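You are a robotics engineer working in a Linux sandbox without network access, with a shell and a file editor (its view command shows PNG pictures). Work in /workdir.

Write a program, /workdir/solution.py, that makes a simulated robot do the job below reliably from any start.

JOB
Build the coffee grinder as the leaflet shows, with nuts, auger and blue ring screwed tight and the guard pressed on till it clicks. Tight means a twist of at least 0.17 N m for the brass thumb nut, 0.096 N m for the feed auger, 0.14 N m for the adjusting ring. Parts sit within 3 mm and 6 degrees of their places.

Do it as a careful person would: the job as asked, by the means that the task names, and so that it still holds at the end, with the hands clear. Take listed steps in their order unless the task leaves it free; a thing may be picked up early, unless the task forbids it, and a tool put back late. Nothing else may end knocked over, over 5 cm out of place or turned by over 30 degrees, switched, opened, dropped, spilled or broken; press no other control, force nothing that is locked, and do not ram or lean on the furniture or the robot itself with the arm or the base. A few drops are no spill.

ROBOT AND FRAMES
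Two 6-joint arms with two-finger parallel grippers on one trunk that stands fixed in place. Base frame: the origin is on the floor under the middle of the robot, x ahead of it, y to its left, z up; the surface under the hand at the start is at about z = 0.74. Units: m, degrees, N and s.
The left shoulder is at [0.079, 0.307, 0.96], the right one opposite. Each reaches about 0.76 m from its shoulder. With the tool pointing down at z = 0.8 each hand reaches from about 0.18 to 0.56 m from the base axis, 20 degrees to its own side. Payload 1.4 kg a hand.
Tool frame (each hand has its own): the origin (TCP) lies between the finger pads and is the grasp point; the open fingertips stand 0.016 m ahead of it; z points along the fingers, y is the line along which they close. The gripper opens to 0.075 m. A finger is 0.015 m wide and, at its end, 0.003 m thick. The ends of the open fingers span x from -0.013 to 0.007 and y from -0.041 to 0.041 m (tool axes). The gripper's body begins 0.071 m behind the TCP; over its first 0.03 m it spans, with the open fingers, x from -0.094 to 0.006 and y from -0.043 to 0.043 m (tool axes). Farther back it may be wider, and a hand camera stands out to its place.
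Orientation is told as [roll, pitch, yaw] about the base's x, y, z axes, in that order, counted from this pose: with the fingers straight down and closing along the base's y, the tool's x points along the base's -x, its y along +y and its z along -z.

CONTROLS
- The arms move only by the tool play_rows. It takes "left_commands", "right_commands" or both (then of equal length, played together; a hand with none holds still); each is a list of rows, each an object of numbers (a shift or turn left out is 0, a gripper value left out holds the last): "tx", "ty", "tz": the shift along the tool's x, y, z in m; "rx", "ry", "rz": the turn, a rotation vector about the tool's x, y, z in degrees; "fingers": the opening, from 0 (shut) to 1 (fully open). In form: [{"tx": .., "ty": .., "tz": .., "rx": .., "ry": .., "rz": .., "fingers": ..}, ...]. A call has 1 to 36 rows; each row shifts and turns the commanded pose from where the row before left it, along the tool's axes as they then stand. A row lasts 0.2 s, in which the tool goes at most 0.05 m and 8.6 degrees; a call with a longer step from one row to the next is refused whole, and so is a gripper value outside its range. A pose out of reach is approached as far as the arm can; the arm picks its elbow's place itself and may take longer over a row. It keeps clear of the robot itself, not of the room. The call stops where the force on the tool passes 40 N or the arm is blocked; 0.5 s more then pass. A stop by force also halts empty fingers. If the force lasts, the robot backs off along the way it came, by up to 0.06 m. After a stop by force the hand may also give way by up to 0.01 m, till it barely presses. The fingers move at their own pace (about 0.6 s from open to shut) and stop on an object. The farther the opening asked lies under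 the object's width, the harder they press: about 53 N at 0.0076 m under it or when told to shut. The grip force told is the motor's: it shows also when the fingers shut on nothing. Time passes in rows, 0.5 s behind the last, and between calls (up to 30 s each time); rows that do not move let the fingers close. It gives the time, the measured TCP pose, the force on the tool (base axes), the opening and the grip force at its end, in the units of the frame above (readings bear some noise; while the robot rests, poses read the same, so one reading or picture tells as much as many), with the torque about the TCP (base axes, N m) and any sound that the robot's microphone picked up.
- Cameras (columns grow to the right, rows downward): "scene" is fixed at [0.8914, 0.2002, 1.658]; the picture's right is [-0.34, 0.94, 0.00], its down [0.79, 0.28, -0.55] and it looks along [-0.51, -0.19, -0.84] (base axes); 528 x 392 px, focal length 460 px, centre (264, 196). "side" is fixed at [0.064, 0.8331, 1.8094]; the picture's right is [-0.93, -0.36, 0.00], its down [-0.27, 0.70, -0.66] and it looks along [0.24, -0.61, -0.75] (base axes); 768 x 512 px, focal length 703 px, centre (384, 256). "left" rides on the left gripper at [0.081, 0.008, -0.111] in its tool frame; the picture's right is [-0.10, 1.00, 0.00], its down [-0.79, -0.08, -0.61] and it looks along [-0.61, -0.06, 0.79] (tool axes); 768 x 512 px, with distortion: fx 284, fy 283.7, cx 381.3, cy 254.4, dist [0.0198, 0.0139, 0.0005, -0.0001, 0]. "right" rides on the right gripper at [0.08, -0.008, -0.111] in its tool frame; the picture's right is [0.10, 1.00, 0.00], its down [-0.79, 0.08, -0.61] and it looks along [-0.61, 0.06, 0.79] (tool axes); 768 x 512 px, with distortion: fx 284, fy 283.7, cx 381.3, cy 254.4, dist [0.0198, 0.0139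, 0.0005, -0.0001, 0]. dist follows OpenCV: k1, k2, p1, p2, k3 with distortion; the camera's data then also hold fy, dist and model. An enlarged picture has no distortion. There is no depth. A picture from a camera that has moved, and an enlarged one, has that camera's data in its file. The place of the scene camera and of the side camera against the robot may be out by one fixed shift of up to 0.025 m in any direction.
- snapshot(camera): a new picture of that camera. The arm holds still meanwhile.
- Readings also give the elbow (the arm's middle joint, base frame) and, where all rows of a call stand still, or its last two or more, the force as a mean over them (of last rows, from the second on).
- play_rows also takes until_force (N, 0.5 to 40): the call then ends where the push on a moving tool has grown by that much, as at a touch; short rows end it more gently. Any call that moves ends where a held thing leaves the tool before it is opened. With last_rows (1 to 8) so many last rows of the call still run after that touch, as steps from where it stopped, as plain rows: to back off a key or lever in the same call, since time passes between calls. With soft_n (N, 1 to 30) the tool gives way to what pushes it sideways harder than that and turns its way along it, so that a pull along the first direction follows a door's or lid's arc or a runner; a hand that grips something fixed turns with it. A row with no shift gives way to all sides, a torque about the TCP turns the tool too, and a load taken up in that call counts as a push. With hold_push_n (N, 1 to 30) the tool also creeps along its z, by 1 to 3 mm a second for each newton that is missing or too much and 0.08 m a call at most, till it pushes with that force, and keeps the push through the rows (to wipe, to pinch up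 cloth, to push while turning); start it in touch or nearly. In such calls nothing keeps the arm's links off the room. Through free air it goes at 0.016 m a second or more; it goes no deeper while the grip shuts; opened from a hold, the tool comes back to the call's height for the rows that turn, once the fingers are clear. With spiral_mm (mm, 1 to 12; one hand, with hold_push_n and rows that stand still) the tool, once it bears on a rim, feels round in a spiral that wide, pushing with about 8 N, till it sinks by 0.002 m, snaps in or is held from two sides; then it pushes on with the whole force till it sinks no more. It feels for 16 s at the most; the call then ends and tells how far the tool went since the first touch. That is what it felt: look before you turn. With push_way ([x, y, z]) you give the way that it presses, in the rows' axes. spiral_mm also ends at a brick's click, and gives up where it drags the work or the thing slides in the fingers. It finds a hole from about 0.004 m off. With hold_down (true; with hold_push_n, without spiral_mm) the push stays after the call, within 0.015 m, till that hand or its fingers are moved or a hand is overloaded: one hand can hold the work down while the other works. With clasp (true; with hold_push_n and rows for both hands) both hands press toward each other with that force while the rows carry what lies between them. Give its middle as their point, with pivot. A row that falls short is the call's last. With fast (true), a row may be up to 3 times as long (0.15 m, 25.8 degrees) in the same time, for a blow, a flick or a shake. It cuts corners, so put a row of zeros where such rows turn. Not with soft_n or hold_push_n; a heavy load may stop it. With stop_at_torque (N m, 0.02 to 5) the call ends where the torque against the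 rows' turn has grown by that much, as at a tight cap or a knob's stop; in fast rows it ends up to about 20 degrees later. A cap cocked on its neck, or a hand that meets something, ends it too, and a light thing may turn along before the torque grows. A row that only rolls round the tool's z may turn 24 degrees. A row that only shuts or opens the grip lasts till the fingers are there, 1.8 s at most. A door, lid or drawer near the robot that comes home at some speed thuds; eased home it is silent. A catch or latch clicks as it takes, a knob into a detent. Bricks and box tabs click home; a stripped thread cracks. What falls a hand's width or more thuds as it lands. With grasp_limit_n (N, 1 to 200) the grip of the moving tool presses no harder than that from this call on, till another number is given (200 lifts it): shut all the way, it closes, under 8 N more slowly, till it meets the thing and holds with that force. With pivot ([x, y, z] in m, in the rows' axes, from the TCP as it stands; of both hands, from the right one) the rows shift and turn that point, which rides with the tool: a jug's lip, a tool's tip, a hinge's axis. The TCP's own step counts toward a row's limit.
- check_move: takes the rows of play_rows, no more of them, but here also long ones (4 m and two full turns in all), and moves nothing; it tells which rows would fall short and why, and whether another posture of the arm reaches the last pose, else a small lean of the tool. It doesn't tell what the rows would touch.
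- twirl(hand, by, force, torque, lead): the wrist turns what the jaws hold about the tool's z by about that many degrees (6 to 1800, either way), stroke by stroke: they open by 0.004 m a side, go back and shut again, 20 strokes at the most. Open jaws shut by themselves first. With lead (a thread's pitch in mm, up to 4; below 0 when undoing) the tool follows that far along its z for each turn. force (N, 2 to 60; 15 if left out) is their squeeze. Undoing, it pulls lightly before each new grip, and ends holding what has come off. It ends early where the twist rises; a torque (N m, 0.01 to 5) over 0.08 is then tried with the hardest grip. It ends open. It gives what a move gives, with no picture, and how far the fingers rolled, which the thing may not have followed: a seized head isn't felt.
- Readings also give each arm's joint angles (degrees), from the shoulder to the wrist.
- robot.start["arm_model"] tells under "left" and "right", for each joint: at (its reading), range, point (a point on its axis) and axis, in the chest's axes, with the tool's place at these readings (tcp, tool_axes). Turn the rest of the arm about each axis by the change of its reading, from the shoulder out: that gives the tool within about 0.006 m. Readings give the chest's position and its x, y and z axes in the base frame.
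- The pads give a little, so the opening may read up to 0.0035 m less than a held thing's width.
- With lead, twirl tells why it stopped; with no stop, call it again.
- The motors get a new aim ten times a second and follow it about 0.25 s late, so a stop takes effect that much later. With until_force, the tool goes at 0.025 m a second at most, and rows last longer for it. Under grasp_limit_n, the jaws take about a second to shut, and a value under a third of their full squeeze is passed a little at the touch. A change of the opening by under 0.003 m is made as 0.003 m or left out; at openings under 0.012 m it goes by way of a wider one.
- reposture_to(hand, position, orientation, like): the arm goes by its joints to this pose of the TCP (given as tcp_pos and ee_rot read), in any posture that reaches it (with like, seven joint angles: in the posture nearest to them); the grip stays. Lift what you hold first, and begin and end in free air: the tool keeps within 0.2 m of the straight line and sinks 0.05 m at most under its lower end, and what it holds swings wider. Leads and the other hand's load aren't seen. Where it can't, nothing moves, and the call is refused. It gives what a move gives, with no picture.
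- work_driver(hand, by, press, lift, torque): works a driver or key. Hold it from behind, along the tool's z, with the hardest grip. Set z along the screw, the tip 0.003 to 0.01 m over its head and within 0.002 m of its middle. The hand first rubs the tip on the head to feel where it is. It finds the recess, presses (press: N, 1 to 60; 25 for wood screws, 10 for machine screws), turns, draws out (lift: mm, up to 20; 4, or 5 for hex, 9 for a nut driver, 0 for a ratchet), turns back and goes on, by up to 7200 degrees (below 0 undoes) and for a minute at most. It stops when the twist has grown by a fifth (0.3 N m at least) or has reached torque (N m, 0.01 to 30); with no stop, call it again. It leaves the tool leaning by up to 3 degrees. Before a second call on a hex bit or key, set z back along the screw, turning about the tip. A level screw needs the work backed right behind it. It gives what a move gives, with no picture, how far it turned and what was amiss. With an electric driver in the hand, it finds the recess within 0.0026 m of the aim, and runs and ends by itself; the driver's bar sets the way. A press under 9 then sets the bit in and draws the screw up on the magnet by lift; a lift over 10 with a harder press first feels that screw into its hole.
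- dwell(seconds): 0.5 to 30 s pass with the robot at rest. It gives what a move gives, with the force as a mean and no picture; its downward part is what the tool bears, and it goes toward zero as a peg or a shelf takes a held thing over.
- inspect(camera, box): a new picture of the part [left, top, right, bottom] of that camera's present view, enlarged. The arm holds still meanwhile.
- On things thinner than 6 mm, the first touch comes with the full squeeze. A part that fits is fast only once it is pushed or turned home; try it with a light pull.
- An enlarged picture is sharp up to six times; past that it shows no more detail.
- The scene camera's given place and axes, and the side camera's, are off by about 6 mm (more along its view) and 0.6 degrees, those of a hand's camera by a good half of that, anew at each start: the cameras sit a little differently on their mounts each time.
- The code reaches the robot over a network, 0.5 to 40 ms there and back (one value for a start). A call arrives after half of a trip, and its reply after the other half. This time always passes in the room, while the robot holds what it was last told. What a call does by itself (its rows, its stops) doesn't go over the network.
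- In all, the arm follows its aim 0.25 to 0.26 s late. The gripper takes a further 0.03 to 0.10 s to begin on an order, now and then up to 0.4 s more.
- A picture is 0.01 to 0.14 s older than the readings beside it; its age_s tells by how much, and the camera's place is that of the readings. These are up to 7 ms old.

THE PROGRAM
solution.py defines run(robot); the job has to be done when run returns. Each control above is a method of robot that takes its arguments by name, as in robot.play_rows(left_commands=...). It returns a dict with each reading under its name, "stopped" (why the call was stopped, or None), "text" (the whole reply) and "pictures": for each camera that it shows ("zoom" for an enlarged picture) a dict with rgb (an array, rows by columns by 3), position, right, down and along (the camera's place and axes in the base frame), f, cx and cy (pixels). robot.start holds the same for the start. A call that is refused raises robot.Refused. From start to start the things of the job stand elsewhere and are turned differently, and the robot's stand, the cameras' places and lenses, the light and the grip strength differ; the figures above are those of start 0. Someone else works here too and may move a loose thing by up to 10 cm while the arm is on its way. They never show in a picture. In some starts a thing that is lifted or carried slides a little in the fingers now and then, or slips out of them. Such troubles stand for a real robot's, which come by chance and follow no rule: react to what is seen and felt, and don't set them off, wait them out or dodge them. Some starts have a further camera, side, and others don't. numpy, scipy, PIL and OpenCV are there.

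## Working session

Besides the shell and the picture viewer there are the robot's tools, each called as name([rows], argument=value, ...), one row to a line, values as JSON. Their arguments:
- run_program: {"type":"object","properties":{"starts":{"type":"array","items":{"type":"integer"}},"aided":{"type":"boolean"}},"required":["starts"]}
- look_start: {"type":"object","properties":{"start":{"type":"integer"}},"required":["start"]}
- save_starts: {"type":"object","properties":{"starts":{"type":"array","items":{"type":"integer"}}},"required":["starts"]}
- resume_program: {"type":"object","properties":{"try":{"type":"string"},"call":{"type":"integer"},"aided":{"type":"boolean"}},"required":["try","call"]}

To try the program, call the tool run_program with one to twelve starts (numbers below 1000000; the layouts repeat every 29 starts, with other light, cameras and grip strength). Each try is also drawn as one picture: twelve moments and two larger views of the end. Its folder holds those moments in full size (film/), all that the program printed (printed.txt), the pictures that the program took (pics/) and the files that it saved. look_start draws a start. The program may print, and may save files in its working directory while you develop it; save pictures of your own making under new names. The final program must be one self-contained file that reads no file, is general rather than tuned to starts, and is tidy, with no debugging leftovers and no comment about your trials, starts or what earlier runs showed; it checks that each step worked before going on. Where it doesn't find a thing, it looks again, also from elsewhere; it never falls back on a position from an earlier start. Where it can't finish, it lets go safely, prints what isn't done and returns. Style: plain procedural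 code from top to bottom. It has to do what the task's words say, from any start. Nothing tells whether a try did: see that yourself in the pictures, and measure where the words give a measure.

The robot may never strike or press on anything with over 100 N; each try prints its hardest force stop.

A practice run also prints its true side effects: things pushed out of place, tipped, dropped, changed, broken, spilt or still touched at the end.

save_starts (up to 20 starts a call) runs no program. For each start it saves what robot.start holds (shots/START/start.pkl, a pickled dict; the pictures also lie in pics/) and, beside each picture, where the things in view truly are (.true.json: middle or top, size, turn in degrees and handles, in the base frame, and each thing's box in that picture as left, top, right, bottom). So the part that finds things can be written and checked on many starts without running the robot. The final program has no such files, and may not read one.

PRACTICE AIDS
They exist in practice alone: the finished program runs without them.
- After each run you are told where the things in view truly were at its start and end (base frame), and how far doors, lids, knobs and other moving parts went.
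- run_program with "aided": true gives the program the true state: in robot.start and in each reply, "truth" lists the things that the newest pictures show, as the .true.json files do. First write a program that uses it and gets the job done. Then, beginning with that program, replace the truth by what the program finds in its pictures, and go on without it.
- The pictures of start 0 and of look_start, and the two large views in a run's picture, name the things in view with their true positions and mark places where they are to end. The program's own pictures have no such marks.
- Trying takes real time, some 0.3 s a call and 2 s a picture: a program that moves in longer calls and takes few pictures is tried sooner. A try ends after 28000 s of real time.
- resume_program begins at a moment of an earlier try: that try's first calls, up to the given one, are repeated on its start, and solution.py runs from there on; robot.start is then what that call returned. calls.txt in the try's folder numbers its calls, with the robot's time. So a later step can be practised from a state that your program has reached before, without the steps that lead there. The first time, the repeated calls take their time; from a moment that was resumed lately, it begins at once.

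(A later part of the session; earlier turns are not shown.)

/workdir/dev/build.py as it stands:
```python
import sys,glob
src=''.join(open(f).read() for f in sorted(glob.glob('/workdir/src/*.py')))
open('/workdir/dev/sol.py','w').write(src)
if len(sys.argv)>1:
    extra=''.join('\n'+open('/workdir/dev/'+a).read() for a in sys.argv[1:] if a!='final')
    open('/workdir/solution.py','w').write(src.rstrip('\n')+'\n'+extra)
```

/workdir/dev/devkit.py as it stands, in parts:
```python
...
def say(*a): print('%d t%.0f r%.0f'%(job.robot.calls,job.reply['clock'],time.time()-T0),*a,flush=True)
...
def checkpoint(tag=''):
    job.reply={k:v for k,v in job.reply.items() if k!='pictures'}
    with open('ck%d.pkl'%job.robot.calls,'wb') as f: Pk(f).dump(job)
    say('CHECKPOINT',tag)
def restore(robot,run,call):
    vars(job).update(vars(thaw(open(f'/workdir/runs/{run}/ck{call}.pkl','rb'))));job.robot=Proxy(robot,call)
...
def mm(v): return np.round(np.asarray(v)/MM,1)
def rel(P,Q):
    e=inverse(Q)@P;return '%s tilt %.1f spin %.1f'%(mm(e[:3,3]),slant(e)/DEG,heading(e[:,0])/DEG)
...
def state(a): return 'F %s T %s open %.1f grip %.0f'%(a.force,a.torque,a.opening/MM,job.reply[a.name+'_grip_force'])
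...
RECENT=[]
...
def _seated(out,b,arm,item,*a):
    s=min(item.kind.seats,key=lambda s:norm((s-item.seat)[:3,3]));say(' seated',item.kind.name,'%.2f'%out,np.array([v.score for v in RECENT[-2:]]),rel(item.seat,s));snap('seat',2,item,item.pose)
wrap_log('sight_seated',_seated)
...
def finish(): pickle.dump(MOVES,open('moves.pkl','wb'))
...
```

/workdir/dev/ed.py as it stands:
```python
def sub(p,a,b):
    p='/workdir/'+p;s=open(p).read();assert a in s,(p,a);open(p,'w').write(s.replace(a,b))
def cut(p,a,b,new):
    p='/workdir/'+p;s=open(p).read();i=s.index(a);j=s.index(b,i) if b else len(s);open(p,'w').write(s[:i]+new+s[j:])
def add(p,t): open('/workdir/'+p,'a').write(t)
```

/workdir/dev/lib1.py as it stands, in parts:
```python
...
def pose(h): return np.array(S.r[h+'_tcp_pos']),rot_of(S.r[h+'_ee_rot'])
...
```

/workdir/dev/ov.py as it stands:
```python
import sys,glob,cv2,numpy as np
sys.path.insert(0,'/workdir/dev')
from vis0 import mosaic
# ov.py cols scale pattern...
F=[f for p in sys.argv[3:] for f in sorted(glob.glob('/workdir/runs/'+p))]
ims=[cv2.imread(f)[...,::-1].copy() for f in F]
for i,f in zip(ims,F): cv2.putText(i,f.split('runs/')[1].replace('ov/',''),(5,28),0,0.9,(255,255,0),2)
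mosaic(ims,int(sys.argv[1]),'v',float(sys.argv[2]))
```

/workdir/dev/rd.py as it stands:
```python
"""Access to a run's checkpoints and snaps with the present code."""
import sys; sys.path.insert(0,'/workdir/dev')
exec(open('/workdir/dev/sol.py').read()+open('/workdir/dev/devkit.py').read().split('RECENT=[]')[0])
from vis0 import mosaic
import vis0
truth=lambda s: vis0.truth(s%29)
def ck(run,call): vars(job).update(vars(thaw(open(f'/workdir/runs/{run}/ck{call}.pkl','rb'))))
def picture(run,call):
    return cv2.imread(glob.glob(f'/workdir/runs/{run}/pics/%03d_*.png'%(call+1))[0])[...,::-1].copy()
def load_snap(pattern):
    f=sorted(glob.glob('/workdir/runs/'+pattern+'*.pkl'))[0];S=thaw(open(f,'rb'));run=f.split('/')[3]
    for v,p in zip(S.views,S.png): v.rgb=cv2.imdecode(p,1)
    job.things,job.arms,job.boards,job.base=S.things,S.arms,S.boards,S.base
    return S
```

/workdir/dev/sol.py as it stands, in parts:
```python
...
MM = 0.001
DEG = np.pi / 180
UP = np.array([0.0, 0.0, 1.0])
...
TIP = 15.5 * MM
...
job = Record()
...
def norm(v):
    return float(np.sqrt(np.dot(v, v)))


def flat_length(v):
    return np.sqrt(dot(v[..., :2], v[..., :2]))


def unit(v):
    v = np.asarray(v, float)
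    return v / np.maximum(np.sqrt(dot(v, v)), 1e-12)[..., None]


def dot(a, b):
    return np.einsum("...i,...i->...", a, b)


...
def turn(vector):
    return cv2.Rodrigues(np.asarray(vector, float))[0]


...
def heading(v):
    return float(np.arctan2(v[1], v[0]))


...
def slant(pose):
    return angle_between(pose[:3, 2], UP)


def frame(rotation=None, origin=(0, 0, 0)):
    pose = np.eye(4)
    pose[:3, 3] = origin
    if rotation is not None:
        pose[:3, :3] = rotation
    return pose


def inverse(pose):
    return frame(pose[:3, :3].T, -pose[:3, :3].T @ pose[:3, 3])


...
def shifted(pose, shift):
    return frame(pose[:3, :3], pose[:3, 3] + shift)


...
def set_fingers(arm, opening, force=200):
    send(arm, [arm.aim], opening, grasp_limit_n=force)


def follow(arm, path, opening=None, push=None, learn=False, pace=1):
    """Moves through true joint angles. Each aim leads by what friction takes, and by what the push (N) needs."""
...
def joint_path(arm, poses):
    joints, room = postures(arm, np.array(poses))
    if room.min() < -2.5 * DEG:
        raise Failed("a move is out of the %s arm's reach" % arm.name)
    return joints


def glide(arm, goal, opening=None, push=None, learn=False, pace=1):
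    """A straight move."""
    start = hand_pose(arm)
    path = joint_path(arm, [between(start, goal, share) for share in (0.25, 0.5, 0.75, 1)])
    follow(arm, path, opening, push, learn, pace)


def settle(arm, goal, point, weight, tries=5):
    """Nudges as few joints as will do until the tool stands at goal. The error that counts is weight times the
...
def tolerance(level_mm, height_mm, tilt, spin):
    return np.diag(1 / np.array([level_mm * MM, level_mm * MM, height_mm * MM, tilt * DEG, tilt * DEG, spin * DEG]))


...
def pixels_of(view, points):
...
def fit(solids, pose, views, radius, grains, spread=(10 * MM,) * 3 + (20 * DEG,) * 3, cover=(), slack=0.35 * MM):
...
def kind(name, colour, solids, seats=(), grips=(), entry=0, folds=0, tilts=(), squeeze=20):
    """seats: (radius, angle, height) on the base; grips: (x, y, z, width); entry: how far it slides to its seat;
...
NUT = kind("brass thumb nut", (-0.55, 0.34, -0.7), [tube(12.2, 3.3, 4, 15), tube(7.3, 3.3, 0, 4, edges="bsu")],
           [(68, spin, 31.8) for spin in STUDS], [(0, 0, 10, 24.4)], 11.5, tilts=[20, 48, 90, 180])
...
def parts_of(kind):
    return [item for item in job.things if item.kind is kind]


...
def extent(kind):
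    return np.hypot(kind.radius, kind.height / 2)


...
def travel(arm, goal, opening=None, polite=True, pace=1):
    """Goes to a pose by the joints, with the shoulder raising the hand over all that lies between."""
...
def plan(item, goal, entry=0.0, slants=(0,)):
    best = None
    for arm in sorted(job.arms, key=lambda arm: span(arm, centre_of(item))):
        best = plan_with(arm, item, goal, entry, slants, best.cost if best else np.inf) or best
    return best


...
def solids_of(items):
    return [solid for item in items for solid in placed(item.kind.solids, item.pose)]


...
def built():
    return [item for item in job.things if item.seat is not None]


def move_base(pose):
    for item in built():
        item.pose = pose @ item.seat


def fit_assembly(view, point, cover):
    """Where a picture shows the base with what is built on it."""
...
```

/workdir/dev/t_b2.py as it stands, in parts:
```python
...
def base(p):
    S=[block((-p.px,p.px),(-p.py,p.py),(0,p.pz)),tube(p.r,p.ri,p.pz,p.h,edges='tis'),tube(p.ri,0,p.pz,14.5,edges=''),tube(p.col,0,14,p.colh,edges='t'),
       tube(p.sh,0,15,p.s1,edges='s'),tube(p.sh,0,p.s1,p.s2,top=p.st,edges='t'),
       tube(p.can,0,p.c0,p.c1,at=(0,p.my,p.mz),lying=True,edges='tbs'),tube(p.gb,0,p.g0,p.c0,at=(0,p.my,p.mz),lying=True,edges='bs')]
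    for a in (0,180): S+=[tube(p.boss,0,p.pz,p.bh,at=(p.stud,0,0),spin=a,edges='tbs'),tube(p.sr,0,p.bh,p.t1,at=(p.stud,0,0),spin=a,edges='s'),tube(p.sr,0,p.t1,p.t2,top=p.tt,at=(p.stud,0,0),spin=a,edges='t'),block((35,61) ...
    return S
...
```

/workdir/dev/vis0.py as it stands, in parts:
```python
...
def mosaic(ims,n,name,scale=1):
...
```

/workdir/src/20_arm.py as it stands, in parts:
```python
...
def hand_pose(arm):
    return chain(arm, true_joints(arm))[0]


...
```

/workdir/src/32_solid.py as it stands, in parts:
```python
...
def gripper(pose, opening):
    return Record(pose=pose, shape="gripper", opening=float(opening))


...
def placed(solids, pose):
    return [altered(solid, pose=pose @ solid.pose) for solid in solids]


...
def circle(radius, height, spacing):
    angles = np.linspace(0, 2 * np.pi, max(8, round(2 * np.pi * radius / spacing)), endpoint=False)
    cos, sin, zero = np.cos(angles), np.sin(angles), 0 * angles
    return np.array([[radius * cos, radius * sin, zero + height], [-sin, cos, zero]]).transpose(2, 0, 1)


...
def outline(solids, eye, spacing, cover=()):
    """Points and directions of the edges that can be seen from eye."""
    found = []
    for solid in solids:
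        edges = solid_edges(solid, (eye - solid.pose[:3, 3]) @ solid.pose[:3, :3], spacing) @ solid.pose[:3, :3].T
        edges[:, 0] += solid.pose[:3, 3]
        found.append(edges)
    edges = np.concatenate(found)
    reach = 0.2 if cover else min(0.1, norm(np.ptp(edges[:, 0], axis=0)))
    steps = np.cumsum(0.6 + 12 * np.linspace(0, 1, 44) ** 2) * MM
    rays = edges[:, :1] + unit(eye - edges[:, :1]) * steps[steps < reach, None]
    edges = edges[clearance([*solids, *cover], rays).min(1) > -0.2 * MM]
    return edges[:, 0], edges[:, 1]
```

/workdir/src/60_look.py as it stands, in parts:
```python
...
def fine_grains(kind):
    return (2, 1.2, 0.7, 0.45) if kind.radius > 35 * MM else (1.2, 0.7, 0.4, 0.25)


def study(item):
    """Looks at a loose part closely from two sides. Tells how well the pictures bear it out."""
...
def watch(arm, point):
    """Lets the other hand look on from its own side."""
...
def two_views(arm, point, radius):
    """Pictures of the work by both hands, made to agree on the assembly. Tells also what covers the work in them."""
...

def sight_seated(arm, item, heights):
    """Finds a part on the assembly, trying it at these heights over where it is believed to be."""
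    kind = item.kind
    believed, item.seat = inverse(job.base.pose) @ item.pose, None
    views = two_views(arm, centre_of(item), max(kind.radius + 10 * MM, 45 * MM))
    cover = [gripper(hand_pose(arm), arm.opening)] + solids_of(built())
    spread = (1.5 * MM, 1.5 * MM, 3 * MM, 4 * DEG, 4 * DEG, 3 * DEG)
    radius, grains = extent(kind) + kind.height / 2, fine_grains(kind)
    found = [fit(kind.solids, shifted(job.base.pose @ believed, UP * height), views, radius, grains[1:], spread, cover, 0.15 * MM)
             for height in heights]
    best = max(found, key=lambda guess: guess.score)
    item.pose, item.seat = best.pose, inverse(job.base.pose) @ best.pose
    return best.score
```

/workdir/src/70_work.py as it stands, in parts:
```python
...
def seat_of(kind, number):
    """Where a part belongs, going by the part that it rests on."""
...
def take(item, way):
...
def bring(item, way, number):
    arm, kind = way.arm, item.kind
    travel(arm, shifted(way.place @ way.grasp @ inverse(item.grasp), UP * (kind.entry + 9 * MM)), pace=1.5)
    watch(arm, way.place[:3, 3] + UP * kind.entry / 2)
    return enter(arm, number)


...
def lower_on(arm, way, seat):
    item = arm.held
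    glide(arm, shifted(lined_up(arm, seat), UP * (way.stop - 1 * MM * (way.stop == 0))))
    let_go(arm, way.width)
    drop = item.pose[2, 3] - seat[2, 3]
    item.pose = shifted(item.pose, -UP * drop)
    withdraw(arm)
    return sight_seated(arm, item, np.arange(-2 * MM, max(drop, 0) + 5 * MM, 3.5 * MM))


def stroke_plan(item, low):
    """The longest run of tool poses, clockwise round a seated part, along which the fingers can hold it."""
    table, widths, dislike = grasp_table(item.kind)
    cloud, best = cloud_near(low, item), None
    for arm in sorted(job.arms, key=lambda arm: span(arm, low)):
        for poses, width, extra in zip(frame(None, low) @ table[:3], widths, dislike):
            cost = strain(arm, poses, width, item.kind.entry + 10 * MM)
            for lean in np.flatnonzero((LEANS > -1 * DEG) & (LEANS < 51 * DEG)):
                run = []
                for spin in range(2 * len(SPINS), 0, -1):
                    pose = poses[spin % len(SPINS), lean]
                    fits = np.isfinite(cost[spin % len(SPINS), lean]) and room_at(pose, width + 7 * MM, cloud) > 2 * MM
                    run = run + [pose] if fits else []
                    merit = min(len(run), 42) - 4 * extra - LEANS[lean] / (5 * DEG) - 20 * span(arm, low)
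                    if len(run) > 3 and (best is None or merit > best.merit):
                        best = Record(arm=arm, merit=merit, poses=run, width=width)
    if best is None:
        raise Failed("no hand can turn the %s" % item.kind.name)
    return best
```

```bash
cd /workdir; cut -c1-200 runs/013_start28/printed.txt | head -90; ls runs/013_start28/ov/*.jpg; python3 dev/ov.py 2 0.6 '013_start28/ov/1[1-6]*.jpg'
```

```text
119 t175 r150  seated grinding chamber 0.66 [0.65 0.46] [-0.8  0.9 -0.4] tilt 0.2 spin -0.4
123 t182 r158 study brass thumb nut 0.45 moved [1.3 0.  0. ] at [ 561.8 -297.5  753.7] tilt 1
123 t182 r158 plan brass thumb nut r c1.6 [l18 r0 y-1]->[l19 r0 y-3] stop 0 w24 g[ 3. -0. 20.]
127 t187 r162   settle 1 moves from [ 2.5 -0.4  0.9] to 0.6 [ 0.8 -0.2  0.6] [ 0.    0.2  -0.59]
130 t191 r164   settle 2 moves from [ 1.4 -0.5  0.9] to 0.6 [-0.5 -0.1  0.5] [-0.   -0.05 -0.49]
131 t192 r165   shut F [-1.  -0.4  0.2] T [-0.01 -0.01 -0.02] open 24.0 grip 16
137 t201 r179  held 0.56 views [0.53 0.62] grasp change [-2.   0.   0.9] [ 0.56 -2.16 -0.39] base [-2.  -1.  -0.8] tilt 0.4 spin -0.6
144 t211 r190   settle 7 moves from [ 3.4  1.  -3.7] to 1.5 [0.3 0.8 1. ] [-0.6   1.18 -1.37]
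145 t212 r192   sink 9.0 went [-0.4 -0.4 -5. ] F [ 0.6  0.9 -0.5] T [-0.01  0.02  0.01] open 24.0 grip 17
146 t213 r194   sink 3.0 went [-1.  -0.6 -5.1] F [-0.3  1.5  4.7] T [ 0.02 -0.02 -0.03] open 23.8 grip 16
146 t213 r194 height 5.5
148 t213 r197  held 0.52 views [0.5  0.63] grasp change [-0.3  0.1  1.2] [ 0.42  0.25 -0.28] base [-1.1 -2.2  2. ] tilt 0.2 spin 0.2
148 t213 r198 height 4.5
154 t219 r208  seated brass thumb nut 0.57 [0.65 0.58] [2.1 1.8 3.4] tilt 3.5 spin 132.2
154 t219 r209 CHECKPOINT nut on
154 t219 r210 strokes left 210 lean 5.0
159 t233 r222   settle 1 moves from [-1.5  0.1 -0.5] to 0.7 [-0.9 -0.2  0.2] [-0.28  0.38  1.66]
160 t235 r225   shut F [-0.7  1.6  0.1] T [-0.05  0.01 -0.01] open 24.2 grip 6
161 t238 r231    turn [ 2.  -2.2 14.3] F [-3.3  1.   1. ] T [-0.01 -0.08  0.02] open 24.2 grip 6
162 t242 r237    turn [ 1.5 -3.8 13.9] F [ 0.8 -0.9  1.5] T [ 0.05 -0.04  0.04] open 24.2 grip 6
163 t246 r244    turn [ 1.6 -0.8 13.7] F [-0.6 -0.1  1.5] T [-0.06 -0.03  0.04] open 24.2 grip 6
168 t251 r254  seated brass thumb nut 0.28 [0.83 0.51] [2.5 2.5 0.9] tilt 3.9 spin 132.2
171 t256 r263   settle 2 moves from [-0.2  0.4  1.3] to 0.9 [-0.8  0.8  0.2] [ 1.28 -0.56  0.49]
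172 t258 r266   shut F [ 2.3 -0.9 -0.6] T [0.02 0.05 0.05] open 23.5 grip 5
173 t261 r271    turn [ 1.9 -2.  14.3] F [-0.8  1.1  1.8] T [0.   0.   0.01] open 23.0 grip 5
174 t265 r280    turn [ 1.6 -3.7 14.3] F [ 2.7 -1.5  1.9] T [-0.03  0.03 -0.01] open 23.0 grip 5
175 t268 r290    turn [ 1.4 -0.8 13.8] F [-0.2 -1.4  0.1] T [-0.06  0.03  0.06] open 23.0 grip 5
180 t275 r300  seated brass thumb nut 0.35 [0.81 0.52] [2.6 3.6 0.7] tilt 5.7 spin 132.1
183 t279 r308   settle 2 moves from [-2.   0.4 -0.3] to 1.0 [-0.   0.8 -0.8] [-0.3   0.34  3.03]
184 t281 r312   shut F [-0.3 -0.2  0.1] T [-0.03  0.01  0.01] open 24.5 grip 7
185 t285 r321    turn [ 1.8 -2.4 13.2] F [ 2.5 -0.9  1.8] T [0.03 0.03 0.02] open 24.5 grip 7
186 t288 r332    turn [ 1.3 -3.3 13.4] F [ 2.1 -0.9  2.3] T [0.01 0.05 0.05] open 24.5 grip 8
187 t292 r341    turn [ 2.5 -0.5 12.7] F [ 1.3 -2.1  2.3] T [-0.01  0.06  0.03] open 24.5 grip 6
192 t298 r354  seated brass thumb nut 0.38 [0.24 0.44] [2.5 4.6 0.8] tilt 5.8 spin 132.0
194 t302 r361   settle 1 moves from [-1.8 -0.2 -3.5] to 0.9 [-0.7  0.3 -0.9] [ 0.19  0.03 -0.17]
195 t303 r365   shut F [ 0.  -0.3  0.2] T [0.05 0.02 0.05] open 23.0 grip 7
196 t307 r373    turn [ 0.9 -2.1 12.5] F [-1.2  1.8  1.2] T [0.02 0.   0.04] open 22.9 grip 7
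197 t311 r382    turn [ 1.5 -3.  12.6] F [ 4.5 -2.6  1.8] T [0.01 0.05 0.  ] open 22.9 grip 6
198 t314 r390    turn [ 2.7 -0.3 12.4] F [ 1.4 -2.2  1.4] T [0.04 0.08 0.04] open 23.0 grip 6
203 t320 r400  seated brass thumb nut 0.37 [0.15 0.33] [ 2.5  4.6 -0.5] tilt 4.6 spin 132.0
206 t326 r407   settle 2 moves from [-2.5  0.4  0.2] to 1.3 [-1.8  0.6  0.1] [0.29 0.44 1.27]
207 t327 r410   shut F [ 1.3 -0.9  0. ] T [ 0.   -0.02 -0.03] open 24.6 grip 8
208 t331 r416    turn [ 1.7 -1.7 10.5] F [-0.8  1.1  1.3] T [ 0.   -0.07 -0.01] open 24.6 grip 7
209 t335 r421    turn [ 1.2 -3.5 10.3] F [ 0.3 -0.9  1.2] T [ 0.01 -0.02 -0.01] open 24.6 grip 7
210 t338 r427    turn [ 1.9 -1.2 10.7] F [ 1.4 -2.1  2. ] T [0.01 0.04 0.01] open 24.6 grip 7
215 t344 r436  seated brass thumb nut 0.33 [0.   0.33] [2.  3.8 0.1] tilt 4.7 spin 132.0
215 t344 r437 CHECKPOINT turned
runs/013_start28/ov/119_seat_gchamber.jpg
runs/013_start28/ov/123_study_thumbnut.jpg
runs/013_start28/ov/137_held_thumbnut.jpg
runs/013_start28/ov/148_held_thumbnut.jpg
runs/013_start28/ov/154_seat_thumbnut.jpg
runs/013_start28/ov/168_seat_thumbnut.jpg
runs/013_start28/ov/180_seat_thumbnut.jpg
runs/013_start28/ov/192_seat_thumbnut.jpg
runs/013_start28/ov/203_seat_thumbnut.jpg
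runs/013_start28/ov/215_seat_thumbnut.jpg
```

View /workdir/pics/v.png

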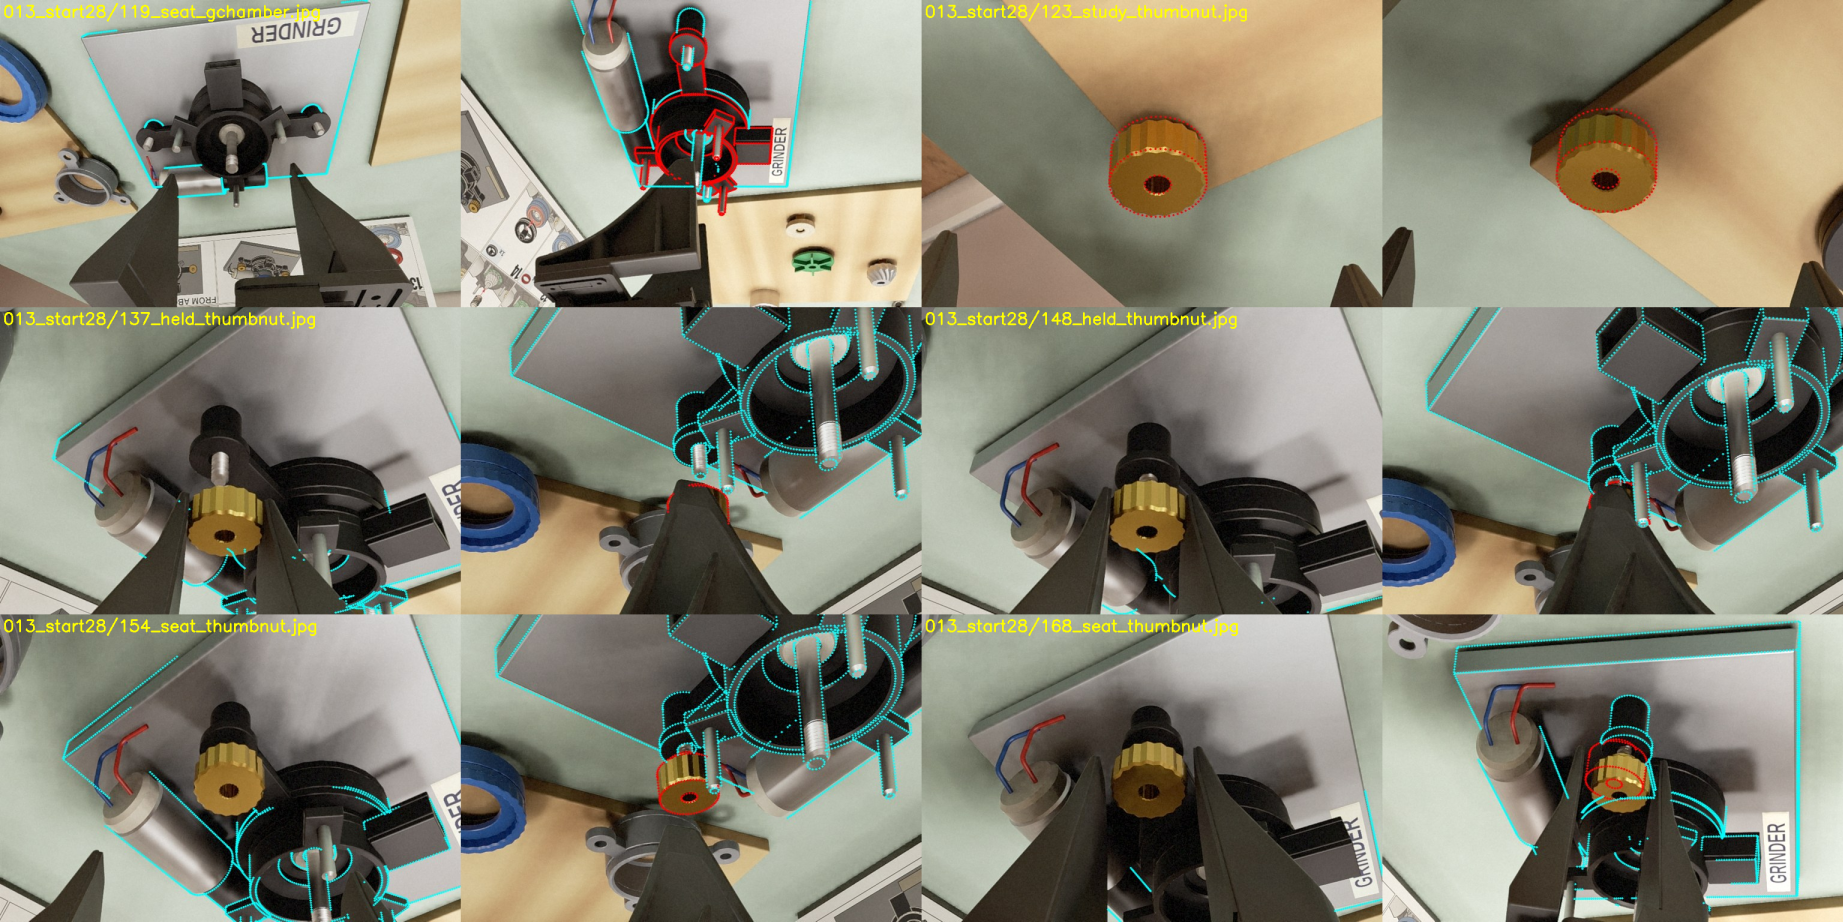

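```bash
cd /workdir/dev; python3 - <<'E'
from ed import *
sub('src/32_solid.py','''    reach = 0.2 if cover else min(0.1, norm(np.ptp(edges[:, 0], axis=0)))
    steps = np.cumsum(0.6 + 12 * np.linspace(0, 1, 44) ** 2) * MM
    rays = edges[:, :1] + unit(eye - edges[:, :1]) * steps[steps < reach, None]
''','''    reach = 0.2 if cover else min(0.1, norm(np.ptp(edges[:, 0], axis=0)))
    steps = np.cumsum(0.6 + 12 * np.linspace(0, 1, 44) ** 2) * MM
    sight = eye - edges[:, :1]
    rays = edges[:, :1] + unit(sight) * np.minimum(steps[steps < reach], np.sqrt(dot(sight, sight)) - 0.05)[..., None]
''')
E
python3 build.py; cat > t_s.py <<'E'
from rd import *
def draw(view,groups):
    im=(255*(view.rgb/255.)**0.7).astype(np.uint8)
    for solids,cover,col in groups:
        p,w=outline(solids,view.pose[:3,3],1.2*MM,cover)
        for q in pixels_of(view,p): cv2.circle(im,tuple(np.int32(np.clip(q,-5000,5000)*16)),20,col,-1,cv2.LINE_AA,4)
    return im
if __name__=='__main__':
  ims=[]
  for n in ('137','154','168','215'):
    S=load_snap('013_start28/ov/'+n);it=S.item;seat=it.seat;it.seat=None
    arm=S.views[0].arm;cover=[gripper(hand_pose(a),a.opening) for a in job.arms]
    for v in S.views:
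        t=time.time();f=fit_assembly(v,S.pose[:3,3],cover+placed(it.kind.solids,S.pose));print(n,'%.2f'%f.score,f.count,rel(f.pose,job.base.pose),'%.1fs'%(time.time()-t))
        b=job.base.pose;move_base(f.pose);own=placed(it.kind.solids,f.pose@shifted(NUT.seats[0],UP*7*MM))
        ims.append(draw(v,[(solids_of(built()),cover+own,(0,255,255))]+[(own,cover+solids_of(built()),(255,0,0))]));move_base(b)
  mosaic(ims,4,'v',0.62)
E
python3 t_s.py
```

```text
137 0.67 688 [-0.2 -0.1 -0.2] tilt 0.3 spin 0.5 0.4s
137 0.63 632 [-0.1 -0.  -0.1] tilt 0.2 spin 0.1 0.4s
154 0.67 800 [ 0.  -0.2  0.1] tilt 0.3 spin 0.2 0.2s
154 0.61 603 [ 0.2  0.5 -0.6] tilt 0.2 spin -0.0 0.1s
168 0.54 461 [ 0.  -0.4 -1.4] tilt 0.0 spin -0.4 0.1s
168 0.55 691 [ 0.3 -0.1  0.1] tilt 0.1 spin -0.1 0.4s
215 0.37 449 [-9.7 -3.2 -0.2] tilt 0.1 spin -0.2 0.4s
215 0.38 600 [-4.2 -0.5  7.9] tilt 0.1 spin -0.3 0.4s
```

View /workdir/pics/v.png

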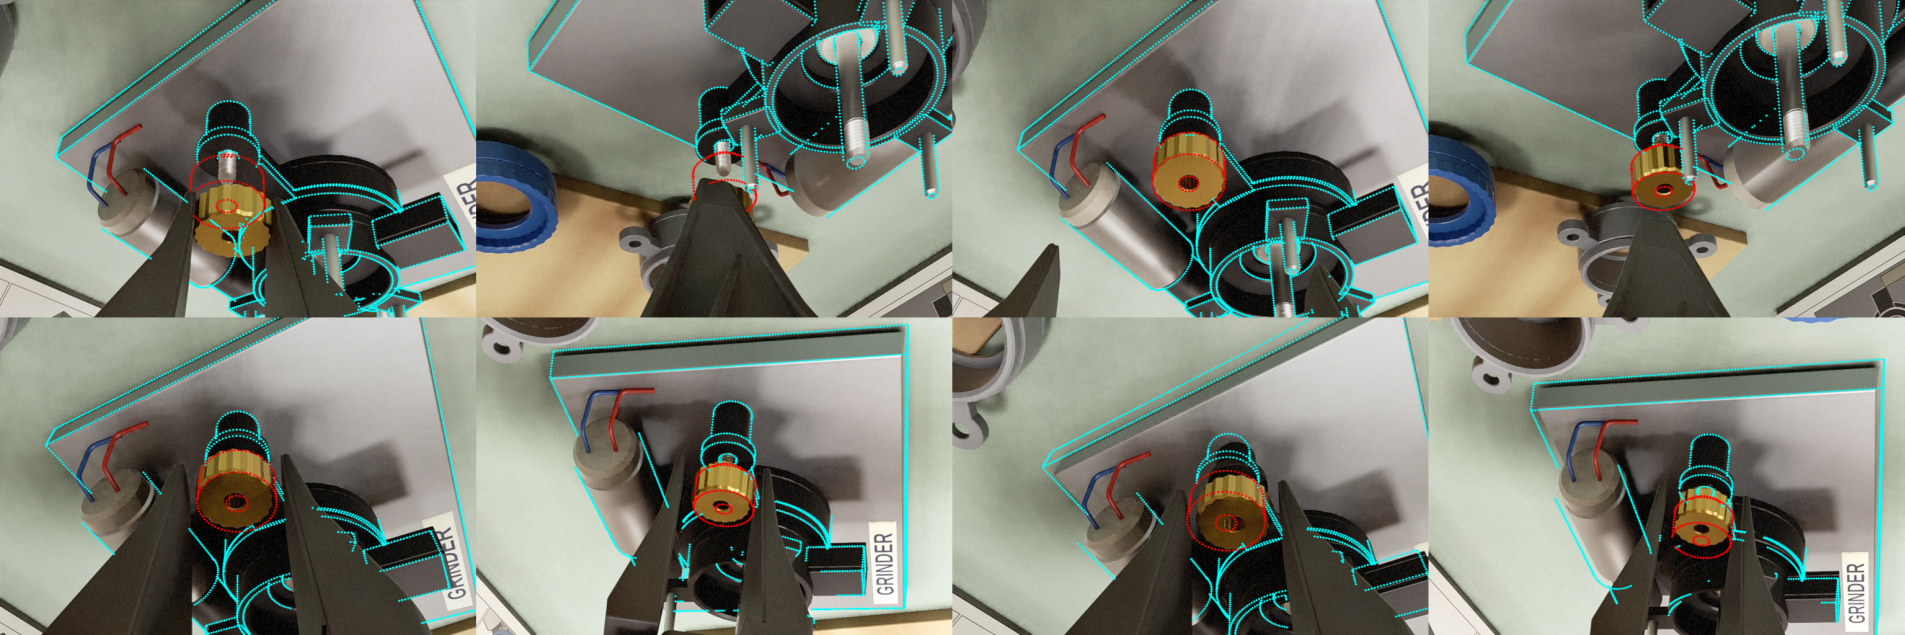

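```bash
cd /workdir/dev; python3 - <<'E'
from ed import *
cut('src/60_look.py','def sight_seated',None,'''def sight_seated(arm, item, seat, highest):
    """Finds how far over its seat a part stands on its pin, and how clearly the pictures show it there."""
    kind = item.kind
    spin = heading((inverse(seat) @ item.pose)[:, 0]) * bool(kind.folds)
    place, item.seat = inverse(job.base.pose) @ seat @ frame(turn(UP * spin)), None
    views = two_views(arm, seat[:3, 3] + kind.middle, max(kind.radius + 10 * MM, 45 * MM))
    cover = [gripper(hand_pose(arm), arm.opening)] + solids_of(built())
    spread = (0.15 * MM, 0.15 * MM, 1.5 * MM, 1 * DEG, 1 * DEG, 2 * DEG)
    radius, grains = extent(kind) + kind.height / 2, fine_grains(kind)
    found = [fit(kind.solids, shifted(job.base.pose @ place, UP * height), views, radius, grains[1:3], spread, cover, 0.1 * MM)
             for height in np.arange(0, max(highest, 0) + 2.4 * MM, 2.5 * MM)]
    best = max(found, key=lambda guess: guess.score)
    best = fit(kind.solids, best.pose, views, radius, grains[2:], spread, cover, 0.1 * MM)
    item.pose, item.seat = best.pose, inverse(job.base.pose) @ best.pose
    return item.seat[2, 3] - place[2, 3], best.score
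''')
sub('src/70_work.py','''    return sight_seated(arm, item, np.arange(-2 * MM, max(drop, 0) + 5 * MM, 3.5 * MM))''','''    return sight_seated(arm, item, seat, max(drop, 0) + 3 * MM)''')
sub('dev/devkit.py',"'%.2f'%out,np.array([v.score for v in RECENT[-2:]]),rel(item.seat,s))","'h %.1f sc %.2f'%(out[0]/MM,out[1]),np.array([v.score for v in RECENT[-2:]]),rel(item.seat,s))")
E
cat > x4.py <<'E'
def simple(kind,number=0,item=None):
    item=item or min([i for i in parts_of(kind) if i.seat is None],key=lambda i:slant(i.pose))
    study(item);way=plan(item,seat_of(kind,number),kind.entry);take(item,way);seat=bring(item,way,number)
    return item,way,seat
def strokes(item,number,forces,h,pieces=1):
    seat=seat_of(item.kind,number)
    plan_=stroke_plan(item,seat[:3,3]);arm=plan_.arm;say('strokes',arm.name,len(plan_.poses)*5,'lean',np.arcsin(-plan_.poses[0][2,0])/DEG)
    if flat_length(hand_pose(arm)[:3,3]-seat[:3,3])>0.01 or hand_pose(arm)[2,3]>seat[2,3]+h+0.035:
        travel(arm,shifted(plan_.poses[0],UP*(h+25*MM)),plan_.width+10*MM,pace=2);watch(arm,seat[:3,3])
        h,_=sight_seated(arm,item,seat,item.kind.entry)
    for k,force in enumerate(forces):
        seat=seat_of(item.kind,number);P=[shifted(p,seat[:3,3]-plan_.low+UP*h) for p in plan_.poses]
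        glide(arm,P[0],learn=True);settle(arm,P[0],UP*TIP,tolerance(2,1.5,4,8),2);set_fingers(arm,0,force)
        Q=joint_path(arm,P)
        for part in np.array_split(Q,pieces):
            follow(arm,part,push=-UP*2,pace=2);say('   turn',force,mm((hand_pose(arm)@frame(None,UP*9*MM))[:3,3]-seat[:3,3]),state(arm),(arm.aim-arm.joints)/DEG)
        set_fingers(arm,plan_.width+10*MM);say('   open',state(arm),(arm.aim-arm.joints)/DEG)
        follow(arm,Q[::-1],pace=2.9)
        if k%2 or k==len(forces)-1: h,_=sight_seated(arm,item,seat,h+1*MM)
    return h
def run(robot):
    restore(robot,'013_start28',154)
    try:
        item=[i for i in parts_of(NUT) if i.seat is not None][0]
        h=strokes(item,0,[8]*12,7*MM);checkpoint('turned')
        strokes(item,0,[8,12,18,26,36,53],h,2)
    except Exception: traceback.print_exc(file=sys.stdout)
    finish()
E
python3 - <<'E'
from ed import *
sub('src/70_work.py','poses=run, width=width)','poses=run, width=width, low=low)')
E
python3 build.py devkit.py x4.py
```

```text
(no output)
```

resume_program(try="013_start28", call=154)

```text
start 28: the program ran to its end; ended at 467 s after 108 calls; force stops 0; side effects: none; picture: runs/014_start28/film.png
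truly, at the start (base frame, m): grinder base middle [0.494, 0.11, 0.779], turned -99.0 degrees; drive gear middle [0.351, 0.269, 0.757], turned -30.0 degrees; grinding chamber middle [0.521, 0.34, 0.772], turned -90.0 degrees; felt washer middle [0.431, 0.28, 0.757], turned -90.0 degrees; paddle wheel middle [0.421, 0.36, 0.759], turned -90.0 degrees; cone burr middle [0.341, 0.39, 0.764], turned -90.0 degrees; short spring middle [0.475, -0.322, 0.747], turned -139.0 degrees; short spring middle [0.355, -0.135, 0.755], turned 15.0 degrees; short spring middle [0.371, -0.308, 0.755], turned 73.0 degrees; burr carrier middle [0.521, -0.062, 0.759], turned -168.0 degrees; ring burr middle [0.493, 0.474, 0.76], turned 13.0 degrees; hopper gasket middle [0.416, -0.19, 0.753], turned -90.0 degrees; brass thumb nut middle [0.298, -0.033, 0.751], turned 61.0 degrees; brass thumb nut middle [0.563, -0.303, 0.755], turned -81.0 degrees; feed auger middle [0.304, 0.533, 0.749], turned -171.0 degrees; adjusting ring middle [0.416, -0.049, 0.756], turned 26.0 degrees
truly, at the end (base frame, m): grinder base middle [0.494, 0.11, 0.779], turned -99.0 degrees; drive gear middle [0.494, 0.11, 0.767], turned -50.0 degrees; grinding chamber middle [0.489, 0.112, 0.792], turned -99.0 degrees; felt washer middle [0.431, 0.28, 0.757], turned -90.0 degrees; paddle wheel middle [0.421, 0.36, 0.759], turned -90.0 degrees; cone burr middle [0.341, 0.39, 0.764], turned -90.0 degrees; short spring middle [0.475, -0.322, 0.747], turned -139.0 degrees; short spring middle [0.355, -0.135, 0.755], turned 15.0 degrees; short spring middle [0.371, -0.308, 0.755], turned 73.0 degrees; burr carrier middle [0.521, -0.062, 0.759], turned -168.0 degrees; ring burr middle [0.493, 0.474, 0.76], turned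 13.0 degrees; hopper gasket middle [0.416, -0.19, 0.753], turned -90.0 degrees; brass thumb nut middle [0.298, -0.033, 0.751], turned 61.0 degrees; brass thumb nut middle [0.483, 0.043, 0.779], turned -74.0 degrees; feed auger middle [0.304, 0.533, 0.749], turned -171.0 degrees; adjusting ring middle [0.416, -0.049, 0.756], turned 26.0 degrees
0.3 -0.5  8.4] F [ 3.  -1.3  0.3] T [-0.01 -0.04  0.09] open 23.0 grip 8 [ 0.37 -0.86  0.74  0.58 -0.36 -1.39]
248 t436 r530    turn 12 [3.1 1.8 7.4] F [ 0.8 -1.   0.5] T [-0.11 -0.04  0.07] open 23.6 grip 14 [-0.24 -1.11  1.12  0.01  0.42 -1.72]
249 t437 r532    open F [ 1.4 -1.9  0.2] T [0.01 0.03 0.06] open 34.6 grip 0 [-0.22 -0.89  0.74 -0.    0.49 -0.4 ]
252 t440 r541  seated brass thumb nut h 0.2 sc 0.44 [0.53 0.5 ] [0.1 0.2 0.2] tilt 2.4 spin 0.0
253 t443 r547   settle 0 moves from [ 0.2 -0.5  0.4] to 0.4 [ 0.2 -0.5  0.4] [-0.08  0.04  0.15]
254 t445 r552   shut F [ 1.4 -0.6 -0.4] T [ 0.02  0.08 -0.03] open 23.6 grip 16
255 t449 r562    turn 18 [ 0.7 -1.7  9.9] F [0.8 0.9 0.1] T [-0.09  0.04  0.04] open 22.7 grip 17 [ 0.37 -0.33 -0.09  1.53 -0.08 -0.82]
256 t452 r572    turn 18 [6.  3.9 9.1] F [ 1.9 -1.6 -0.1] T [0.04 0.   0.15] open 23.4 grip 18 [-0.06 -0.73  0.52  0.96 -0.17 -1.86]
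257 t453 r574    open F [ 2.2 -0.2  0.2] T [-0.03  0.    0.04] open 34.4 grip 0 [-0.09 -0.73  0.52  0.79 -0.18 -1.11]
259 t458 r581   settle 0 moves from [-0.2 -0.7 -1.2] to 0.8 [-0.2 -0.7 -1.2] [-0.06  0.02 -0.04]
260 t460 r584   shut F [ 1.6 -0.8 -0.3] T [ 0.   -0.08 -0.02] open 23.6 grip 22
261 t463 r590    turn 26 [ 0.8 -1.8 11.7] F [ 3.6 -2.3  1.8] T [ 0.06 -0.02  0.03] open 23.0 grip 22 [ 0.34 -0.56  0.92  0.64 -0.09 -0.63]
262 t463 r598   !! stopped in row 12 (left hand): the held thing left the tool; the commanded pose is now the measured one left joints allow a turn about the tool's z of: [0.0, -70.0] stopped in row 12 (left hand): the held thing left the tool; the commanded pose is now the measured one
Traceback (most recent call last):
  File "solution.py", line 1732, in run
    strokes(item,0,[8,12,18,26,36,53],h,2)
    ~~~~~~~^^^^^^^^^^^^^^^^^^^^^^^^^^^^^^^
  File "solution.py", line 1722, in strokes
    follow(arm,part,push=-UP*2,pace=2);say('   turn',force,mm((hand_pose(arm)@frame(None,UP*9*MM))[:3,3]-seat[:3,3]),state(arm),(arm.aim-arm.joints)/DEG)
    ~~~~~~^^^^^^^^^^^^^^^^^^^^^^^^^^^^
  File "solution.py", line 308, in follow
    send(arm, aims, opening, pace)
    ~~~~^^^^^^^^^^^^^^^^^^^^^^^^^^
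  File "solution.py", line 1664, in g
    out=f(*a,**k);after(out,b,*a,**k);return out
  File "solution.py", line 280, in send
    raise Failed("the %s arm stopped: %s" % (arm.name, reply["stopped"] or "out of reach"))
<run_path>.Failed: the left arm stopped: stopped in row 12 (left hand): the held thing left the tool; the commanded pose is now the measured one
```

```bash
cd /workdir; grep -v settle runs/014_start28/printed.txt | cut -c1-150 | head -72; python3 dev/ov.py 2 0.6 '014_start28/ov/2[2-5]*.jpg'; cat runs/014_start28/pics/../calls.txt | tail -3
```

```text
154 t219 r57 strokes left 205 lean 5.0
159 t230 r72  seated brass thumb nut h 5.8 sc 0.53 [0.59 0.55] [-0.   0.   5.8] tilt 1.7 spin 0.0
161 t235 r81   shut F [-0.4  0.4  0.4] T [0.03 0.   0.05] open 24.6 grip 7
162 t240 r94    turn 8 [1.6 1.5 9.4] F [0.1 0.2 0.8] T [-0.02  0.02  0.06] open 24.6 grip 7 [-0.31 -0.91  0.61  0.44  0.44 -0.6 ]
163 t241 r96    open F [ 1.  -0.1 -0.8] T [-0.02  0.    0.03] open 34.6 grip 0 [-0.19 -0.9   0.59  0.2   0.24 -0.49]
167 t249 r105   shut F [-0.1 -1.  -0.1] T [ 0.02  0.01 -0.05] open 23.0 grip 8
168 t254 r117    turn 8 [ 3.1  2.  13.6] F [ 1.6 -1.7  0.7] T [-0.02  0.06  0.04] open 22.9 grip 8 [-0.18 -0.53  0.68  0.41  0.36 -0.5 ]
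169 t254 r119    open F [ 2.3 -1.4 -0.3] T [-0.01  0.    0.01] open 33.8 grip 0 [-0.21 -0.56  0.7   0.33  0.3  -0.55]
172 t258 r127  seated brass thumb nut h 4.9 sc 0.51 [0.54 0.54] [0.  0.2 4.9] tilt 3.2 spin 0.1
174 t263 r134   shut F [-1.8  0.7 -0.7] T [ 0.01 -0.04 -0.01] open 24.5 grip 8
175 t268 r146    turn 8 [ 1.4  1.  15.8] F [ 0.8 -0.1  3.1] T [-0.04  0.   -0.01] open 24.4 grip 7 [-0.43 -0.56  1.56 -0.88  0.3  -1.01]
176 t269 r147    open F [ 0.5 -0.7 -0.2] T [-0.03 -0.03  0.  ] open 34.4 grip 0 [-0.43 -0.55  1.55 -0.9   0.3  -0.62]
181 t277 r157   shut F [2.1 0.2 0.3] T [-0.01  0.04  0.01] open 23.8 grip 8
182 t282 r164    turn 8 [ 0.9  0.3 16.9] F [ 1.  -2.5  3.1] T [-0.02  0.03  0.05] open 23.8 grip 7 [-0.45 -0.53  1.34 -0.76  0.53 -1.02]
183 t283 r165    open F [ 1.2 -1.2 -0.3] T [-0.01  0.01  0.04] open 34.7 grip 0 [-0.45 -0.52  1.31 -0.76  0.44 -0.83]
186 t287 r172  seated brass thumb nut h 4.0 sc 0.47 [0.52 0.54] [0.  0.2 4. ] tilt 3.3 spin 0.1
188 t293 r180   shut F [-0.7  0.   0.8] T [ 0.04  0.02 -0.04] open 23.9 grip 12
189 t298 r192    turn 8 [ 1.6  0.9 13.1] F [-1.4 -1.   1.8] T [-0.06  0.01  0.03] open 23.0 grip 7 [-0.32 -0.63  0.72  0.04  0.54 -0.63]
190 t299 r193    open F [-1.  -0.2 -0.6] T [0. 0. 0.] open 34.0 grip 0 [-0.23 -0.61  0.7  -0.19  0.52 -0.63]
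193 t306 r203   shut F [-0.3 -1.  -0.5] T [ 0.04  0.01 -0.01] open 24.5 grip 7
194 t310 r216    turn 8 [ 1.6  0.2 14.4] F [ 3.  -1.9  1.7] T [-0.03  0.04  0.06] open 24.4 grip 7 [-0.42 -0.55  0.84 -0.17  0.46 -0.87]
195 t311 r218    open F [0.4 0.  0.1] T [-0.03  0.03  0.04] open 34.4 grip 0 [-0.35 -0.57  0.85 -0.37  0.48 -0.48]
198 t315 r226  seated brass thumb nut h 2.7 sc 0.49 [0.53 0.5 ] [0.1 0.3 2.7] tilt 3.2 spin 0.1
200 t321 r236   shut F [ 0.4 -0.1  0.1] T [-0.03  0.01  0.  ] open 23.5 grip 12
201 t326 r250    turn 8 [ 2.6  1.5 12.1] F [ 1.6 -1.6  0.3] T [ 0.   -0.04  0.03] open 23.4 grip 11 [-0.26 -0.93  1.19 -0.44  0.53 -0.72]
202 t327 r252    open F [0.1 0.  0.1] T [ 0.01  0.01 -0.01] open 34.4 grip 0 [-0.28 -0.91  0.38  0.09  0.44 -0.42]
205 t333 r262   shut F [ 1.9 -1.4 -0.3] T [ 0.05 -0.01  0.03] open 24.1 grip 10
206 t338 r279    turn 8 [ 2.   1.2 10.9] F [ 0.1 -1.2  1.2] T [-0.06  0.    0.03] open 23.9 grip 9 [-0.28 -0.84  0.74  0.03  0.61 -0.66]
207 t339 r280    open F [ 1.2 -1.7  0.3] T [ 0.01 -0.04  0.01] open 34.9 grip 0 [-0.29 -0.83  0.68  0.05  0.4  -0.66]
210 t342 r288  seated brass thumb nut h 1.6 sc 0.50 [0.51 0.5 ] [0.  0.2 1.6] tilt 2.9 spin 0.0
214 t349 r315   shut F [1.1 0.2 0.9] T [ 0.    0.05 -0.02] open 24.2 grip 7
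215 t354 r336    turn 8 [ 0.7  0.8 13.2] F [-1.1 -1.3  0.4] T [-0.05 -0.01 -0.03] open 24.2 grip 8 [-0.47 -0.47  0.31 -0.    0.66 -0.77]
216 t355 r339    open F [-0.2 -0.4  0.1] T [-0.04  0.02  0.02] open 34.2 grip 0 [-0.48 -0.45  0.32 -0.02  0.45 -0.77]
220 t363 r358   shut F [ 1.8 -0.7 -0.7] T [ 0.02 -0.01 -0.02] open 23.8 grip 6
221 t368 r372    turn 8 [ 0.9  0.6 12. ] F [ 1.  -1.9  0.6] T [0.   0.02 0.03] open 23.0 grip 5 [-0.37 -0.79  0.68 -0.38  0.71 -0.45]
222 t368 r374    open F [ 0.6 -0.5  0.2] T [ 0.   -0.03  0.02] open 34.0 grip 0 [-0.35 -0.84  0.71 -0.42  0.74 -0.54]
225 t372 r380  seated brass thumb nut h 0.7 sc 0.46 [0.53 0.52] [0.1 0.2 0.7] tilt 2.9 spin 0.1
228 t384 r397   shut F [ 1.7 -0.1  0.5] T [-0.01  0.04  0.01] open 24.4 grip 8
229 t389 r411    turn 8 [ 2.1  0.9 11.4] F [ 1.4 -1.8  1.6] T [ 0.04 -0.02  0.  ] open 23.0 grip 5 [-0.39 -0.72  0.72 -0.01  0.34 -0.72]
230 t390 r414    open F [ 1.  -0.4  0.4] T [0.02 0.02 0.01] open 34.0 grip 0 [-0.24 -0.71  0.54  0.02  0.37 -0.45]
233 t397 r426   shut F [0.4 0.1 0. ] T [ 0.02  0.01 -0.01] open 24.5 grip 7
234 t402 r441    turn 8 [1.7 1.3 7.3] F [-0.9  0.3  0.5] T [-0.02  0.01  0.1 ] open 24.6 grip 7 [-0.37 -0.93  0.64  0.33  0.39 -0.98]
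235 t402 r442    open F [ 0.5 -0.1 -0.8] T [ 0.02 -0.05  0.01] open 34.6 grip 0 [-0.34 -0.89  0.63  0.23  0.45 -0.82]
238 t406 r451  seated brass thumb nut h -0.4 sc 0.42 [0.5  0.49] [-0.   0.1 -0.4] tilt 2.2 spin 0.0
238 t406 r453 CHECKPOINT turned
238 t406 r456 strokes left 205 lean 5.0
240 t414 r474   shut F [-1.1  0.6  0.1] T [ 0.04 -0.01  0.  ] open 22.9 grip 7
241 t418 r484    turn 8 [-1.3  0.1  8.1] F [ 2.  -0.7 -1.2] T [ 0.04 -0.05  0.17] open 23.4 grip 8 [ 0.47 -0.87  0.67  0.36 -0.09 -1.49]
242 t421 r493    turn 8 [-1.4 -0.8  6.1] F [ 1.4 -2.5  0.3] T [0.05 0.09 0.18] open 25.7 grip 9 [-0.37 -1.29  1.3  -0.68  1.53 -1.63]
243 t422 r495    open F [ 1.4 -2.2 -0.9] T [ 0.01 -0.02  0.  ] open 34.7 grip 0 [-0.32 -1.15  0.31 -0.28  0.79 -0.88]
246 t428 r509   shut F [-1.3 -0.3  0.4] T [-0.02 -0.06 -0.04] open 23.2 grip 15
247 t432 r520    turn 12 [-0.3 -0.5  8.4] F [ 3.  -1.3  0.3] T [-0.01 -0.04  0.09] open 23.0 grip 8 [ 0.37 -0.86  0.74  0.58 -0.36 -1.39]
248 t436 r530    turn 12 [3.1 1.8 7.4] F [ 0.8 -1.   0.5] T [-0.11 -0.04  0.07] open 23.6 grip 14 [-0.24 -1.11  1.12  0.01  0.42 -1.72]
249 t437 r532    open F [ 1.4 -1.9  0.2] T [0.01 0.03 0.06] open 34.6 grip 0 [-0.22 -0.89  0.74 -0.    0.49 -0.4 ]
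252 t440 r541  seated brass thumb nut h 0.2 sc 0.44 [0.53 0.5 ] [0.1 0.2 0.2] tilt 2.4 spin 0.0
254 t445 r552   shut F [ 1.4 -0.6 -0.4] T [ 0.02  0.08 -0.03] open 23.6 grip 16
255 t449 r562    turn 18 [ 0.7 -1.7  9.9] F [0.8 0.9 0.1] T [-0.09  0.04  0.04] open 22.7 grip 17 [ 0.37 -0.33 -0.09  1.53 -0.08 -0.82]
256 t452 r572    turn 18 [6.  3.9 9.1] F [ 1.9 -1.6 -0.1] T [0.04 0.   0.15] open 23.4 grip 18 [-0.06 -0.73  0.52  0.96 -0.17 -1.86]
257 t453 r574    open F [ 2.2 -0.2  0.2] T [-0.03  0.    0.04] open 34.4 grip 0 [-0.09 -0.73  0.52  0.79 -0.18 -1.11]
260 t460 r584   shut F [ 1.6 -0.8 -0.3] T [ 0.   -0.08 -0.02] open 23.6 grip 22
261 t463 r590    turn 26 [ 0.8 -1.8 11.7] F [ 3.6 -2.3  1.8] T [ 0.06 -0.02  0.03] open 23.0 grip 22 [ 0.34 -0.56  0.92  0.64 -0.09 -0.63]
262 t463 r598   !! stopped in row 12 (left hand): the held thing left the tool; the commanded pose is now the measured one left joints allow a turn ab
Traceback (most recent call last):
  File "solution.py", line 1732, in run
    strokes(item,0,[8,12,18,26,36,53],h,2)
    ~~~~~~~^^^^^^^^^^^^^^^^^^^^^^^^^^^^^^^
  File "solution.py", line 1722, in strokes
    follow(arm,part,push=-UP*2,pace=2);say('   turn',force,mm((hand_pose(arm)@frame(None,UP*9*MM))[:3,3]-seat[:3,3]),state(arm),(arm.aim-arm.joints)/D
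    ~~~~~~^^^^^^^^^^^^^^^^^^^^^^^^^^^^
  File "solution.py", line 308, in follow
    send(arm, aims, opening, pace)
    ~~~~^^^^^^^^^^^^^^^^^^^^^^^^^^
260 459.5 s play_rows
261 462.6 s play_rows
262 466.6 s play_rows
```

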